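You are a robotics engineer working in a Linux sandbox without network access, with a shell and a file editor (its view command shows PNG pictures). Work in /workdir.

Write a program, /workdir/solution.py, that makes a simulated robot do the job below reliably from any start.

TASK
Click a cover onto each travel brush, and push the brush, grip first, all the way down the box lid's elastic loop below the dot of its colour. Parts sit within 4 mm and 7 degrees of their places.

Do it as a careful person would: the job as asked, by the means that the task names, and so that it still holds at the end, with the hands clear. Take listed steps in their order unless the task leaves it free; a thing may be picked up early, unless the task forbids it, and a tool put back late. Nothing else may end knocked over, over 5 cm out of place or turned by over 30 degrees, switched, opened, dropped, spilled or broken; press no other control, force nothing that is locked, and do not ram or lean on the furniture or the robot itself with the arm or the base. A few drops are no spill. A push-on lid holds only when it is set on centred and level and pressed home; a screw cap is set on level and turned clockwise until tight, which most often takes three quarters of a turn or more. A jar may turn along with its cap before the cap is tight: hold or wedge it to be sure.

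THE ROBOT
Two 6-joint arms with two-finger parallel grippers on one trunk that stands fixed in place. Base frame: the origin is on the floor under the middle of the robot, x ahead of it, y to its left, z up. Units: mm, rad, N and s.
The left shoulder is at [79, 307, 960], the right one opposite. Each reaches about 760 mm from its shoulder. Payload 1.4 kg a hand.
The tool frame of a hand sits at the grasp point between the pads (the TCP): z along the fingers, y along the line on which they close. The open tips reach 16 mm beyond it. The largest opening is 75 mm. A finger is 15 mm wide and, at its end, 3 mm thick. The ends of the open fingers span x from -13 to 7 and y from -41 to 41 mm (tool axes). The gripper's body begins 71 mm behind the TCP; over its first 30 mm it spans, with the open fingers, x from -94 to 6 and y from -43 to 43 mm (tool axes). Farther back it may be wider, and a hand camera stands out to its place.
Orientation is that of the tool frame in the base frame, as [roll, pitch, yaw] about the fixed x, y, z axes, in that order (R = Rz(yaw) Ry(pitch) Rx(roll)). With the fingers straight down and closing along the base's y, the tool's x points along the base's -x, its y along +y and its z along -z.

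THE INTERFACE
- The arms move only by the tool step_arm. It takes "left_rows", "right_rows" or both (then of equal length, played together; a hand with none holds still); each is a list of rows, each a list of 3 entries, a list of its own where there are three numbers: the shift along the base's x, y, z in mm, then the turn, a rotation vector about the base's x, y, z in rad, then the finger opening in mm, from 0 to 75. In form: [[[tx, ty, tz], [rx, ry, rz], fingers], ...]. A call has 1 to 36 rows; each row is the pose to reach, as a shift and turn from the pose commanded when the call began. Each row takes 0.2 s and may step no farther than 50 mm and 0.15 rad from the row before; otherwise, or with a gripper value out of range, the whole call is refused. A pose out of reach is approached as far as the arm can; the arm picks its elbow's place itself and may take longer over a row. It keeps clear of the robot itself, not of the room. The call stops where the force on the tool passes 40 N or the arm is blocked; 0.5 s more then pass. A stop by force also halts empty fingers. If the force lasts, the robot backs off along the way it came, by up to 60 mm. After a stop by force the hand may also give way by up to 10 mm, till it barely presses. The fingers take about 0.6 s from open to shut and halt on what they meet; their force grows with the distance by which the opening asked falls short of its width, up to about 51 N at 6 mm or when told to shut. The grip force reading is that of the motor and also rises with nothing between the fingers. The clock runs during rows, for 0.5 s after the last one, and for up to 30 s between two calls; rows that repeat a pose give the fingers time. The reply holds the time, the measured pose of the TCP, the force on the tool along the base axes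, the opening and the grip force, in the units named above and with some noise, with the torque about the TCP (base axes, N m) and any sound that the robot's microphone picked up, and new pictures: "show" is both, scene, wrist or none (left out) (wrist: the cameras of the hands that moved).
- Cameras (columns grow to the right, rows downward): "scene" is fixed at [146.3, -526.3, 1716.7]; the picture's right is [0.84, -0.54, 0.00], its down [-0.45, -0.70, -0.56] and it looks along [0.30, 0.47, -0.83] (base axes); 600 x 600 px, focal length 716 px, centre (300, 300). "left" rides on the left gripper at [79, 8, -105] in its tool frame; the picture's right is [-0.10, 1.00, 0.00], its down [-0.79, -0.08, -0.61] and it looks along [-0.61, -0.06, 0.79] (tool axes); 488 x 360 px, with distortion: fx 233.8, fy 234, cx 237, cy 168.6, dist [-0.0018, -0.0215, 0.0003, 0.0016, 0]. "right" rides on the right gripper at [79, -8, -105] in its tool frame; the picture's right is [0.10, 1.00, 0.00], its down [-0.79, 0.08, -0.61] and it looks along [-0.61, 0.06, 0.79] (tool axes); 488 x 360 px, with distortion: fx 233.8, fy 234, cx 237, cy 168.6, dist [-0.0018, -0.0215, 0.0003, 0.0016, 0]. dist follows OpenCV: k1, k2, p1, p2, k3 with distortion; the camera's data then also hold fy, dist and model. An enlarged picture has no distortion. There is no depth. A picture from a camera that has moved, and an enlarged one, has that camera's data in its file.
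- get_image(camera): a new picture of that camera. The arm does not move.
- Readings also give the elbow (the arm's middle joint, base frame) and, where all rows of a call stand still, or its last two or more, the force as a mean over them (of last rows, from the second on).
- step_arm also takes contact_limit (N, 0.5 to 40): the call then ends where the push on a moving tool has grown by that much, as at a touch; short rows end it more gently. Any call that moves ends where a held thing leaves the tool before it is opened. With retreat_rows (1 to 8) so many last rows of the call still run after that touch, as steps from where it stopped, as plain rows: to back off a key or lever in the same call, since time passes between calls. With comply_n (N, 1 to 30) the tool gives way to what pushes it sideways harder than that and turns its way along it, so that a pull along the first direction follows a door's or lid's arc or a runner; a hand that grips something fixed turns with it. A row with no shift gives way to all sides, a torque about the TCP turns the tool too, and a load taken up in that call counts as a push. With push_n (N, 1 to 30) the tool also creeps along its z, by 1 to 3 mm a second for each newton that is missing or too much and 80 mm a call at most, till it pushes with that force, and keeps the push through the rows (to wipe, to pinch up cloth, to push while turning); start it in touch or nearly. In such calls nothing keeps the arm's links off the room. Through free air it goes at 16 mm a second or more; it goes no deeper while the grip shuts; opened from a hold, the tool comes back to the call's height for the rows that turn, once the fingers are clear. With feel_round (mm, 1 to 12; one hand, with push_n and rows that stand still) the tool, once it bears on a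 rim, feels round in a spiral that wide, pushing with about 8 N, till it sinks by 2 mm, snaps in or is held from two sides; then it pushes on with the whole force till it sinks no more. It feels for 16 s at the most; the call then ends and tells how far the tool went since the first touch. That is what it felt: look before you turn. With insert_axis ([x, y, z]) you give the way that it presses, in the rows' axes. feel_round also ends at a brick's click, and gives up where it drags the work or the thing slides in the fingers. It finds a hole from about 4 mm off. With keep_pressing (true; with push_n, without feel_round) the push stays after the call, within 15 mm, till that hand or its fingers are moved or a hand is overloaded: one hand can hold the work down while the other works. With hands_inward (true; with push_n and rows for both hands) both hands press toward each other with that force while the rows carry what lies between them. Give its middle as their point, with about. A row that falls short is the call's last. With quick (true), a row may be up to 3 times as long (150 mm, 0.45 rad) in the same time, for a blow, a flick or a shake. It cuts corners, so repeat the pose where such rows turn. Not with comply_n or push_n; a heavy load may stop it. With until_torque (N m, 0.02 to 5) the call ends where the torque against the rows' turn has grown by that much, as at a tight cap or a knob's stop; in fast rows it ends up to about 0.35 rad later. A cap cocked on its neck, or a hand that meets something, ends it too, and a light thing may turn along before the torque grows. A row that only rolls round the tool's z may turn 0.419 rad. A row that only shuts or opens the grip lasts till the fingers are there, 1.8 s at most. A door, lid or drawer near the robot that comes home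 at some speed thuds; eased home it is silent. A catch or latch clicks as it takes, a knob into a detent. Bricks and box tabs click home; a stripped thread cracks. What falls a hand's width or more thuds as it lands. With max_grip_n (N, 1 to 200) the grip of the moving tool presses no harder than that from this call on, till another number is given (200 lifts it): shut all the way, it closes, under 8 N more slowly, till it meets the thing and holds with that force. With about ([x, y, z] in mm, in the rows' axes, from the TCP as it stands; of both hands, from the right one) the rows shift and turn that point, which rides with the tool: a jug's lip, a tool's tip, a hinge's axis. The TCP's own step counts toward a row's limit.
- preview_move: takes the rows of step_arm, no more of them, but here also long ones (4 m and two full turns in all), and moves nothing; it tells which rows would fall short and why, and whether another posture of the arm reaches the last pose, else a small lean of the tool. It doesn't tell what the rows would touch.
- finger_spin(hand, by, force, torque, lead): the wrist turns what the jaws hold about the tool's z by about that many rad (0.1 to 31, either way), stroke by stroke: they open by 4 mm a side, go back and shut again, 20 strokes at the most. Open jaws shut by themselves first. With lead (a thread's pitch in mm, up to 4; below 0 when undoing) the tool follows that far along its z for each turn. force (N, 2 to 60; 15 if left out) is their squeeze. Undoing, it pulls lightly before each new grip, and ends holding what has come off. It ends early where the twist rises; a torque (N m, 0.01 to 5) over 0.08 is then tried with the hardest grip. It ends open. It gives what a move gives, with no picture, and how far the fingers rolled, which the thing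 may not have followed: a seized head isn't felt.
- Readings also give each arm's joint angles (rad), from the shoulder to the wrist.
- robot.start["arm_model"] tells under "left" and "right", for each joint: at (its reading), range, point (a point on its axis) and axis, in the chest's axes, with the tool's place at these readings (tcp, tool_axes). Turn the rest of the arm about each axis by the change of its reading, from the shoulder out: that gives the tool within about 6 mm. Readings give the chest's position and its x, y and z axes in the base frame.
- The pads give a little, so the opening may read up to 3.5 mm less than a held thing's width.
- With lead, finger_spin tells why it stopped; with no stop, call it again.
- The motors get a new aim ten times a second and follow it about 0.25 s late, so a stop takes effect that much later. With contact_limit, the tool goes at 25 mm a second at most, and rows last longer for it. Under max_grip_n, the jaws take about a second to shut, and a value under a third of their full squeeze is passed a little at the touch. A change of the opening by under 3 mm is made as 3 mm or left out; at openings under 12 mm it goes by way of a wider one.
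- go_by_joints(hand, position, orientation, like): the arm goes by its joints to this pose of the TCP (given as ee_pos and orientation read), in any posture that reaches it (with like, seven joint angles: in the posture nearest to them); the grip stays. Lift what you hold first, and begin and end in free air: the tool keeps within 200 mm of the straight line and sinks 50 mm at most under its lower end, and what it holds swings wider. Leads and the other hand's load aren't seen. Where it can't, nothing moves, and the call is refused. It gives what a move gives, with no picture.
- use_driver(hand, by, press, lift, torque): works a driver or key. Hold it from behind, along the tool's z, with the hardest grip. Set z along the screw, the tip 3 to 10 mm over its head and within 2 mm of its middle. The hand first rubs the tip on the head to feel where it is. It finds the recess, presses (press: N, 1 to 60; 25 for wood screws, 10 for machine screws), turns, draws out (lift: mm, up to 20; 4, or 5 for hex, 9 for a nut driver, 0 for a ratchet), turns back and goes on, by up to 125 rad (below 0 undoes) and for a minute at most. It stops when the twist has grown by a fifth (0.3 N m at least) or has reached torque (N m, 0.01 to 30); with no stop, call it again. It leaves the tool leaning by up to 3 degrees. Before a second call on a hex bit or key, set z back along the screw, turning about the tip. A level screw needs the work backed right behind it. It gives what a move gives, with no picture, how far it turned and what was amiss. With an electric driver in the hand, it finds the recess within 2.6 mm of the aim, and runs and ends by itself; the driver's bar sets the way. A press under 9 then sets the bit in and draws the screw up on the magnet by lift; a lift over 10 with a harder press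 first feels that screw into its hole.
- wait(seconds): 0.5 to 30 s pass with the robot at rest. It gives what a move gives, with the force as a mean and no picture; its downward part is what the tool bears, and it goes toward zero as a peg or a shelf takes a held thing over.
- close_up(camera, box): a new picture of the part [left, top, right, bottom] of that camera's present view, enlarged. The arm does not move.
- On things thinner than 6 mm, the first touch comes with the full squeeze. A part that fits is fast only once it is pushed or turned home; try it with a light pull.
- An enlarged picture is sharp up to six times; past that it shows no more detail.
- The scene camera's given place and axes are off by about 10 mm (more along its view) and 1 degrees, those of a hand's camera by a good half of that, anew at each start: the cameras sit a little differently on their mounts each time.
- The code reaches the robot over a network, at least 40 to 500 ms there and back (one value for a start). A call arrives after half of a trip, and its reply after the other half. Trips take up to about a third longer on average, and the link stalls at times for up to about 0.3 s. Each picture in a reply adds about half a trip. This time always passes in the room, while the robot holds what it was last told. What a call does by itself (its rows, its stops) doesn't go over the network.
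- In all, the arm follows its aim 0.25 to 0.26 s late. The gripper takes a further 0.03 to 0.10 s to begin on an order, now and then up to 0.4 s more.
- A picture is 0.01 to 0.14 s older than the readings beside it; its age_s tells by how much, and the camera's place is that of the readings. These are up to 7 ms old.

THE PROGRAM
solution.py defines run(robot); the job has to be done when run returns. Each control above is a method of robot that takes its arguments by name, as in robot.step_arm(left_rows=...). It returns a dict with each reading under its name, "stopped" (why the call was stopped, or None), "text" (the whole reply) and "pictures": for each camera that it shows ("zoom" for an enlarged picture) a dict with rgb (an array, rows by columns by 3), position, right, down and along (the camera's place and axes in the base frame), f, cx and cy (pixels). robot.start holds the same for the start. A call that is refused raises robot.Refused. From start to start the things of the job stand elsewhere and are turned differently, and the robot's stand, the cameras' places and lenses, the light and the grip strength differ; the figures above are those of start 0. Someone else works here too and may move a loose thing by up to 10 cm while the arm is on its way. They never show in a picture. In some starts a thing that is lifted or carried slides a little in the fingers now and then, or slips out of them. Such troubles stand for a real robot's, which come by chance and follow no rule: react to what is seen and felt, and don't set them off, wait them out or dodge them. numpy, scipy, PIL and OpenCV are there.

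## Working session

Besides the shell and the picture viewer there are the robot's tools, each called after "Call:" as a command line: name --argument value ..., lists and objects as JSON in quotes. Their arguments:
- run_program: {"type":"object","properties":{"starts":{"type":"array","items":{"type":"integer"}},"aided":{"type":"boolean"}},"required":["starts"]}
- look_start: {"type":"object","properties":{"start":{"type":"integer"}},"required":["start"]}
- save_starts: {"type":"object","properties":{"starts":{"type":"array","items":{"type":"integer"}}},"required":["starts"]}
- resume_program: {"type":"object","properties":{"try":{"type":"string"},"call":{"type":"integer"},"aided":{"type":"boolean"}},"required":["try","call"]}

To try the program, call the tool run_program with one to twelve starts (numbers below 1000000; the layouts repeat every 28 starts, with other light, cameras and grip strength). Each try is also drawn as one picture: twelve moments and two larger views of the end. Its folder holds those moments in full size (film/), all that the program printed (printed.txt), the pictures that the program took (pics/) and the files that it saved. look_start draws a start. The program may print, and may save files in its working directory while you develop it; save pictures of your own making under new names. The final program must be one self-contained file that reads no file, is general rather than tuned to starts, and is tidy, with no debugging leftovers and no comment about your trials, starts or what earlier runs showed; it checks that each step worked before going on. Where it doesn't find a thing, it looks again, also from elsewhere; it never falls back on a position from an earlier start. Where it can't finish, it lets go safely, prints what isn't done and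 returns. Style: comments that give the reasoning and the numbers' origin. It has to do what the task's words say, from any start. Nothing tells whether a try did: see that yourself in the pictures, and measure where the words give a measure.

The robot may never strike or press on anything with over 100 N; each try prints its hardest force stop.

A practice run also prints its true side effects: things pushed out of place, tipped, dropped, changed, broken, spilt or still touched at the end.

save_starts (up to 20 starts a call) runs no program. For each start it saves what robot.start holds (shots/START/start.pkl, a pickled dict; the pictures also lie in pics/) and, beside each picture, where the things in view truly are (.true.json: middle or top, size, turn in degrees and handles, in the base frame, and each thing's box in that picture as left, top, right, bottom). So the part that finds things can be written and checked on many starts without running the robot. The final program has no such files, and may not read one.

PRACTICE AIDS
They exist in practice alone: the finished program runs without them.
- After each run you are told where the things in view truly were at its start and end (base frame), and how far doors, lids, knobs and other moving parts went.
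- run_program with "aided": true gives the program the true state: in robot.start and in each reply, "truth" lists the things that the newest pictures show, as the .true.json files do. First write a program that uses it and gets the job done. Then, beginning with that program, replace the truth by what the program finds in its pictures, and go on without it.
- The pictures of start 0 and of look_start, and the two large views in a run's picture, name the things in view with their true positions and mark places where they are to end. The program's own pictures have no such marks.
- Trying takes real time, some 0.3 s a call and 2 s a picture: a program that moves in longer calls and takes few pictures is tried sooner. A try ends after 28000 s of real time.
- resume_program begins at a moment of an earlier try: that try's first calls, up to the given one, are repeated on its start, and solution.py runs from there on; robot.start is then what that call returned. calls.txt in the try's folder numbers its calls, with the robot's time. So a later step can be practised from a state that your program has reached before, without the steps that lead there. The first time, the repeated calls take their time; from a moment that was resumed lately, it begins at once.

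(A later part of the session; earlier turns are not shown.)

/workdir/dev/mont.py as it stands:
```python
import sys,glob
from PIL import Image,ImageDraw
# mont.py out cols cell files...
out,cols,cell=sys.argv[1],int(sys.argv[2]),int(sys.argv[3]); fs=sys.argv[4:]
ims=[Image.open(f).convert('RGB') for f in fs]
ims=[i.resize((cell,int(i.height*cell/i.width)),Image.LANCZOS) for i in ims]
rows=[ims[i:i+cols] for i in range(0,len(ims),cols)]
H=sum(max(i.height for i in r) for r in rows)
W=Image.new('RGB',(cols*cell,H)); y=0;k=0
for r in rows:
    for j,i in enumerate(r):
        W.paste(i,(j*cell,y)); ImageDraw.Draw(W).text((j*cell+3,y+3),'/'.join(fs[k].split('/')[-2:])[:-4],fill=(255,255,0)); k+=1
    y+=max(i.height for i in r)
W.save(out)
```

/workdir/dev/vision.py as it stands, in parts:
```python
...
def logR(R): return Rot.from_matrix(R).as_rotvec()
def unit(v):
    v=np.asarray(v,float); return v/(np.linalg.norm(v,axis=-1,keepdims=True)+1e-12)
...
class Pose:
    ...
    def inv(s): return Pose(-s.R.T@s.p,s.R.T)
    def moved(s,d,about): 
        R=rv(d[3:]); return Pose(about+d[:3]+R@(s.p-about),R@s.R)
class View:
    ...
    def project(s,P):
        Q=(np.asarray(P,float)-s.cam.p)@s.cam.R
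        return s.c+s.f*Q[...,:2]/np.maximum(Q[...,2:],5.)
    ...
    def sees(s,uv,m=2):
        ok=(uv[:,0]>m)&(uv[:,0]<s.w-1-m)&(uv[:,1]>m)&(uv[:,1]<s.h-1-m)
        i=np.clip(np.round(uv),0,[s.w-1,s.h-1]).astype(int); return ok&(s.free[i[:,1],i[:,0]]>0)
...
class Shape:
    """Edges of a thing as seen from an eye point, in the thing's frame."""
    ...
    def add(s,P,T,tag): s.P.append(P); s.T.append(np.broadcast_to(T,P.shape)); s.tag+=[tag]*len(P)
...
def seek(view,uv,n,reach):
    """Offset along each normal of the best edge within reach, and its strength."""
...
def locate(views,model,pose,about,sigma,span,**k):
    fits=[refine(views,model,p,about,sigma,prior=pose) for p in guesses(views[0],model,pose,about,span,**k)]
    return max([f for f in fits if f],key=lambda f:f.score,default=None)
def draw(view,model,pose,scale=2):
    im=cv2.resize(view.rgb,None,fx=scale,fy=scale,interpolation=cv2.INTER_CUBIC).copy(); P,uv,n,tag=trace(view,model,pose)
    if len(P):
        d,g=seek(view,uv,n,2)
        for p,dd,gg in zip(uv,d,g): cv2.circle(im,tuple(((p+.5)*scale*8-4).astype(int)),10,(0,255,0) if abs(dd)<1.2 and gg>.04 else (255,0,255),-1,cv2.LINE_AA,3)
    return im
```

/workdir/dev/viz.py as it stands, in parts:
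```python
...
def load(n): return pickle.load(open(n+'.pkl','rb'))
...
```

View /tmp/m.png

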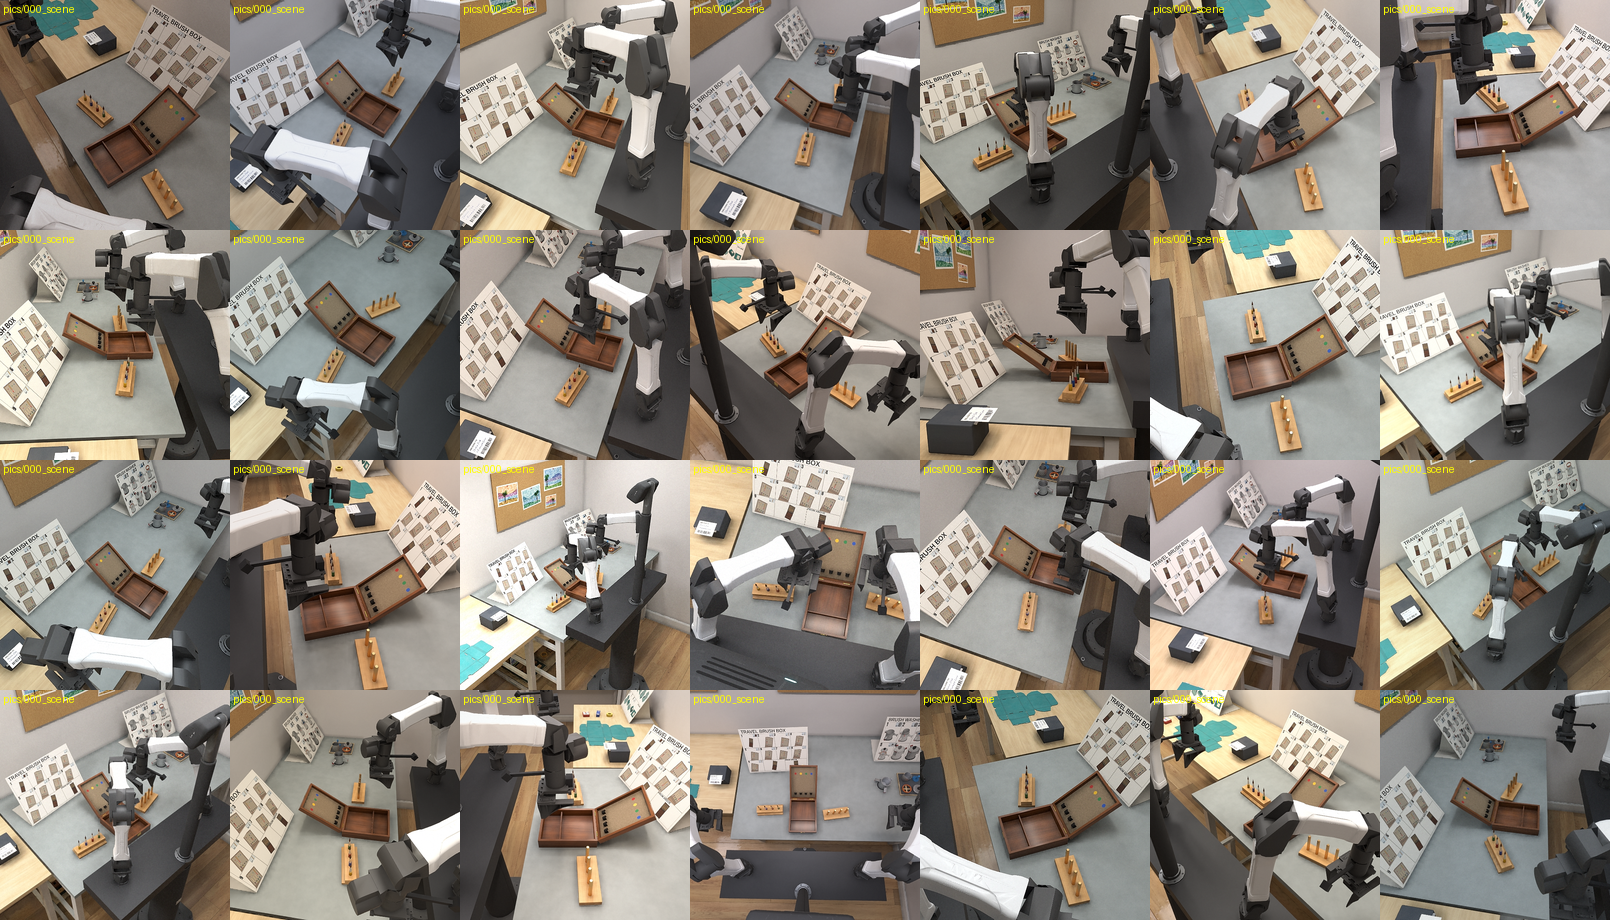

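```bash
cd /workdir; cat > /tmp/fing.py <<'E'
import sys,glob,pickle; sys.path.insert(0,'dev')
from vision import *
from scipy.optimize import least_squares
np.set_printoptions(precision=2,suppress=True,linewidth=200)
D=[]
for f in sorted(glob.glob('runs/009_start0/f*.pkl'))+sorted(glob.glob('runs/007_start0/f[147]*.pkl')):
    pic,r,tr=pickle.load(open(f,'rb')); h='right'
    T=Pose(r[h+'_ee_pos'],Rot.from_euler('xyz',r[h+'_orientation']).as_matrix())
    v=View(pic); v.cam=T.inv()*v.cam; D.append((f,v,r[h+'_finger_gap']))
P=dict(xb=-4,cx=-29,cz=-8,o0=3.,o1=5.5,oz=-3,o2=16,top=16.5,g0=0.)
def fingers(gap,P):
    def model(sh):
        for k in (-1,1):
            y=lambda t:k*(gap/2+P['g0']+t)
            if gap>20:
                sh.line((7,y(0),16),(P['xb'],y(0),16),'tip',1); sh.line((P['xb'],y(0),16),(P['cx'],y(0),P['cz']),'back',1.5)
            else: sh.line((7,y(0),16),(2,y(0),16),'tip',1)
            sh.line((7,y(P['o0']),14.5),(7,y(P['o1']),P['oz']),'out',1)
            sh.line((7,y(.2),16),(7,y(.8),16),'pad',.3)
            sh.line((7,y(1.4),P['top']),(7,y(2),P['top']),'top',.3)
    return model
about=np.array([7,0,16.])
f,v,g=D[-1]; print(f)
fit=locate([v],fingers(g,P),Pose(),about,[10,10,10,.02,.02,.02],40,rolls=(0,),depths=(-15,-8,0,8,15)); pose=fit.pose
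print(fit.score,pose.p,np.degrees(logR(pose.R)))
keys=['xb','cx','o0','o1','top','g0']
for reach in (12,8,5,4,3,3,2,2):
    obs=[]
    for f,v,g in D[:6]:
        sh=Shape(pose.inv()(v.cam.p)); fingers(g,P)(sh); Q=np.concatenate(sh.P); T=np.concatenate(sh.T)
        uv=v.project(pose(Q)); t=unit(v.project(pose(Q+.5*T))-uv); n=np.c_[-t[:,1],t[:,0]]; ok=v.sees(uv)
        d,gg=seek(v,uv,n,reach); obs.append((v,g,n,(uv*n).sum(1)+d,ok*(gg>.08),len(Q),sh))
    def res(x):
        Px={**P,**dict(zip(keys,x[6:]))}; ps=pose.moved(x[:6],pose(about)); out=[logR(ps.R)/.01*.5]
        for v,g,n,goal,ok,N,sh0 in obs:
            sh=Shape(sh0.eye); cnt=iter([len(p) for p in sh0.P])
            def line(a,b,tag,step=None):
                m=next(cnt); a,b=np.array(a,float),np.array(b,float); sh.add(a+np.outer((np.arange(m)+.5)/m,b-a),unit(b-a),tag)
            sh.line=line; fingers(g,Px)(sh)
            out.append(ok*((v.project(ps(np.concatenate(sh.P)))*n).sum(1)-goal))
        return np.concatenate(out)
    s=least_squares(res,np.r_[np.zeros(6),[P[k] for k in keys]],loss='soft_l1',f_scale=.5,x_scale=np.r_[1,1,1,.01,.01,.01,np.ones(len(keys))])
    pose=pose.moved(s.x[:6],pose(about)); P.update(zip(keys,s.x[6:]))
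    print(pose(about)-about,np.degrees(logR(pose.R)),{k:round(float(P[k]),2) for k in keys},np.sqrt(np.mean(s.fun**2)))
ims=[draw(v,fingers(g,P),pose,1) for f,v,g in D]
cv2.imwrite('/tmp/m.png',np.vstack([np.hstack(ims[i:i+3]) for i in (0,3,6)])[...,::-1])
E
python3 /tmp/fing.py
```

```text
runs/007_start0/f75.pkl
0.6544728556806485 [ 6.79  1.3  -7.87] [-0.07 -0.5  -0.05]
[ 6.02  1.13 -7.66] [ 0.13 -0.26 -0.11] {'xb': -3.79, 'cx': -25.19, 'o0': 3.32, 'o1': 6.39, 'top': 16.85, 'g0': -0.03} 0.2695392051495255
[ 6.    1.13 -7.63] [ 0.12 -0.32 -0.1 ] {'xb': -3.75, 'cx': -25.43, 'o0': 3.36, 'o1': 6.42, 'top': 16.85, 'g0': -0.03} 0.2769784016626185
[ 6.    1.13 -7.63] [ 0.12 -0.33 -0.09] {'xb': -3.75, 'cx': -25.43, 'o0': 3.36, 'o1': 6.42, 'top': 16.85, 'g0': -0.02} 0.27190008465375315
[ 6.    1.13 -7.63] [ 0.12 -0.32 -0.09] {'xb': -3.75, 'cx': -25.43, 'o0': 3.36, 'o1': 6.42, 'top': 16.85, 'g0': -0.02} 0.2716692529470494
[ 6.    1.13 -7.63] [ 0.12 -0.33 -0.09] {'xb': -3.75, 'cx': -25.43, 'o0': 3.36, 'o1': 6.42, 'top': 16.84, 'g0': -0.02} 0.2716088407383913
[ 6.    1.13 -7.63] [ 0.12 -0.33 -0.09] {'xb': -3.75, 'cx': -25.43, 'o0': 3.36, 'o1': 6.42, 'top': 16.85, 'g0': -0.02} 0.27156049259399523
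[ 6.    1.13 -7.63] [ 0.12 -0.33 -0.09] {'xb': -3.75, 'cx': -25.43, 'o0': 3.36, 'o1': 6.42, 'top': 16.84, 'g0': -0.02} 0.27158020515876047
[ 6.    1.13 -7.63] [ 0.12 -0.33 -0.09] {'xb': -3.75, 'cx': -25.43, 'o0': 3.36, 'o1': 6.42, 'top': 16.85, 'g0': -0.02} 0.2714363608786658
```

View /tmp/m.png

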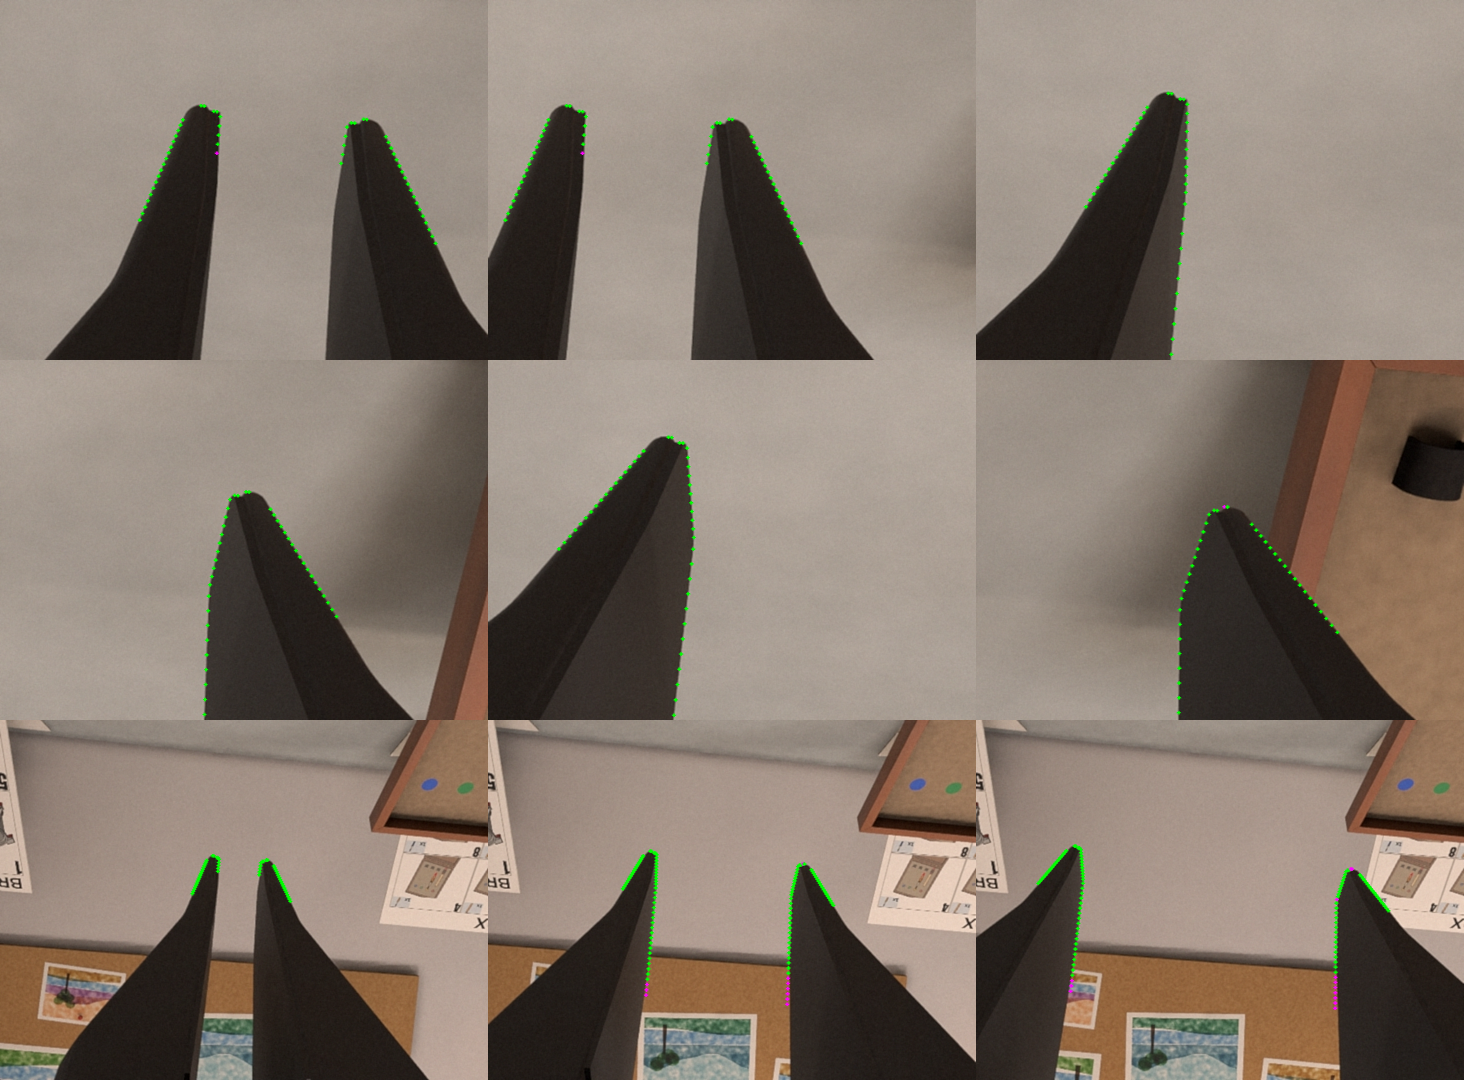

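```bash
cd /workdir; cat > /tmp/fing2.py <<'E'
import sys,glob,pickle; sys.path.insert(0,'dev')
from vision import *
np.set_printoptions(precision=2,suppress=True,linewidth=200)
def fingers(gap):
    def model(sh):
        for k in (-1,1):
            y=lambda t:k*(gap/2+t)
            sh.line((7,y(0),16),(-3.75,y(0),16),'tip',1); sh.line((-3.75,y(0),16),(-18.2,y(0),0),'back',1.5)
            sh.line((7,y(3.36),14.5),(7,y(6.42),-3),'out',1)
            sh.line((7,y(.8),16.8),(7,y(2.2),16.8),'top',.3)
    return model
about=np.array([7,0,16.]); out=[]; ims=[]
for i in range(28):
    st=pickle.load(open(f'shots/{i}/start.pkl','rb'))
    for h in ('left','right'):
        T=Pose(st[h+'_ee_pos'],Rot.from_euler('xyz',st[h+'_orientation']).as_matrix()); p=dict(st['pictures'][h])
        K=np.array([[p['f'],0,p['cx']-.5],[0,p['fy'],p['cy']-.5],[0,0,1]]); f2=p['f']*2; K2=np.array([[f2,0,243.5],[0,f2,179.5],[0,0,1]])
        m1,m2=cv2.initUndistortRectifyMap(K,np.array(p['dist']),None,K2,(488,360),cv2.CV_32FC1)
        p.update(rgb=cv2.remap(p['rgb'],m1,m2,cv2.INTER_CUBIC),f=f2,cx=244,cy=180)
        v=View(p); v.cam=T.inv()*v.cam
        fit=locate([v],fingers(st[h+'_finger_gap']),Pose(),about,[10,10,10,.02,.02,.02],60,rolls=(0,),depths=(-20,-15,-10,-5,0,5,10,15,20),keep=8)
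        e=fit.pose(about)-about
        out.append(np.r_[fit.score,e@v.cam.R,np.degrees(logR(fit.pose.R))@v.cam.R,e]); ims.append(draw(v,fingers(75),fit.pose,1))
out=np.array(out); print(out[:,:7]); g=out[:,0]>.55; print(g.sum(),out[g].mean(0),out[g].std(0))
E
python3 /tmp/fing2.py
```

```text
[[  0.77   0.88   3.55  -2.09  -0.01   0.19  -0.13]
 [  0.81   1.75   0.06  -9.97  -0.19  -0.14  -0.18]
 [  0.79   6.04   7.86  -7.63  -0.23   0.19  -0.38]
 [  0.74   0.39   2.82 -11.24   0.01  -0.46  -0.42]
 [  0.8    1.     2.44  -7.63  -0.32  -0.01   0.09]
 [  0.77  -1.24   3.49   1.08  -0.09  -0.14  -0.73]
 [  0.81  -1.7    2.47  -3.35  -0.17   0.07  -0.16]
 [  0.78  -3.46   7.7   -4.9   -0.14  -0.36  -0.21]
 [  0.8   -5.36  -1.66  -7.92  -0.02   0.16   0.22]
 [  0.75   1.57   1.9   -3.89  -0.35   0.19   0.38]
 [  0.81   1.73   0.54  -6.79   0.04  -0.1    0.2 ]
 [  0.74   6.59  -2.3   -0.46  -0.12  -0.27   0.02]
 [  0.77   0.04   3.77  -6.34  -0.14   0.18   0.04]
 [  0.72  -1.49   8.78   3.71   0.04  -0.45  -0.26]
 [  0.8   -1.24   4.23  -0.5   -0.18   0.18   0.09]
 [  0.72  -0.22   0.93   6.71  -0.08   0.08  -0.41]
 [  0.79  -1.04   1.3  -10.77  -0.04  -0.1   -0.56]
 [  0.81  -7.24  -3.29  -1.09   0.17  -0.19  -0.1 ]
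 [  0.81   6.37   6.63   1.68   0.04   0.24   0.24]
 [  0.78  -1.29  12.32  -1.16  -0.22  -0.39  -0.85]
 [  0.78   2.76   5.37  -4.6   -0.02   0.33   0.82]
 [  0.82  -6.08   8.3    5.47  -0.16   0.02   0.11]
 [  0.8    3.82   3.52  -1.13  -0.36   0.12   0.33]
 [  0.8    0.21   7.85  -6.09  -0.18  -0.38  -0.01]
 [  0.73   3.7   11.24  -9.78  -0.17   0.12   0.38]
 [  0.82  -6.26  -2.82  -0.    -0.12   0.2   -0.22]
 [  0.8    0.31   3.29   2.32  -0.15   0.18   0.07]
 [  0.8    0.04   0.36  11.5   -0.16  -0.16  -0.46]
 [  0.82   5.31   4.62  -9.08   0.03   0.31   0.41]
 [  0.82  -3.45   3.16   0.14  -0.12   0.15  -0.4 ]
 [  0.77  -1.72   1.64  -1.61  -0.03   0.03   0.19]
 [  0.78   1.38   0.3   -1.73  -0.05  -0.07  -0.51]
 [  0.76  -1.08   1.47   2.3   -0.15  -0.14  -0.41]
 [  0.77  -4.55  -0.63   2.48   0.1   -0.15  -0.25]
 [  0.79  -2.77  -1.92   6.95   0.01   0.32   0.31]
 [  0.76  -2.63   3.2  -10.52   0.09  -0.28  -0.2 ]
 [  0.8   -0.32   5.72 -13.1   -0.08   0.2   -0.29]
 [  0.79   3.23  -1.9   -8.63  -0.04  -0.06  -0.04]
 [  0.79  -0.83  -0.15 -13.2   -0.26   0.06  -0.2 ]
 [  0.81   2.12   0.67  -2.15  -0.19  -0.13  -0.25]
 [  0.78  -0.71   3.64  -3.54  -0.03   0.06   0.26]
 [  0.78   2.54  -0.63  -0.85  -0.19  -0.17  -0.62]
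 [  0.78   1.63   2.38  -5.58  -0.11   0.06  -0.29]
 [  0.78   0.56  -2.7    3.08  -0.41  -0.05   0.03]
 [  0.73   8.59   6.48  -1.65  -0.11  -0.14  -0.19]
 [  0.81   0.47   2.09  10.5   -0.31  -0.21   0.6 ]
 [  0.81   0.39   0.42  14.7    0.13   0.62   0.23]
 [  0.8    0.76   0.53  -7.81  -0.08  -0.25  -0.05]
 [  0.76   0.03  -6.59   9.29   0.02   0.05   0.25]
 [  0.81  -2.79   4.37  -0.57  -0.05  -0.45  -0.12]
 [  0.78   2.31   0.29  12.65  -0.3   -0.15   0.34]
 [  0.82  -2.44   4.87  -7.63  -0.02  -0.49  -0.15]
 [  0.77  -0.81   2.62 -14.49  -0.35  -0.05  -0.53]
 [  0.81  -1.59   1.06  -2.17  -0.11  -0.36   0.16]
 [  0.76  -3.23  11.45   4.33   0.05   0.22   0.06]
 [  0.8    4.57   4.03   8.32  -0.24   0.14   0.62]]
56 [ 0.78  0.1   2.7  -1.86 -0.11 -0.03 -0.06 -1.06  0.12 -3.13] [0.03 3.22 3.8  6.8  0.13 0.23 0.35 4.78 3.13 6.19]
```

```bash
cd /workdir
python3 dev/mont.py /tmp/m.png 4 400 $(for i in 3 6 9 15 18 21 ; do echo shots/$i/pics/000_left.png shots/$i/pics/000_right.png; done)
```

```text
(no output)
```

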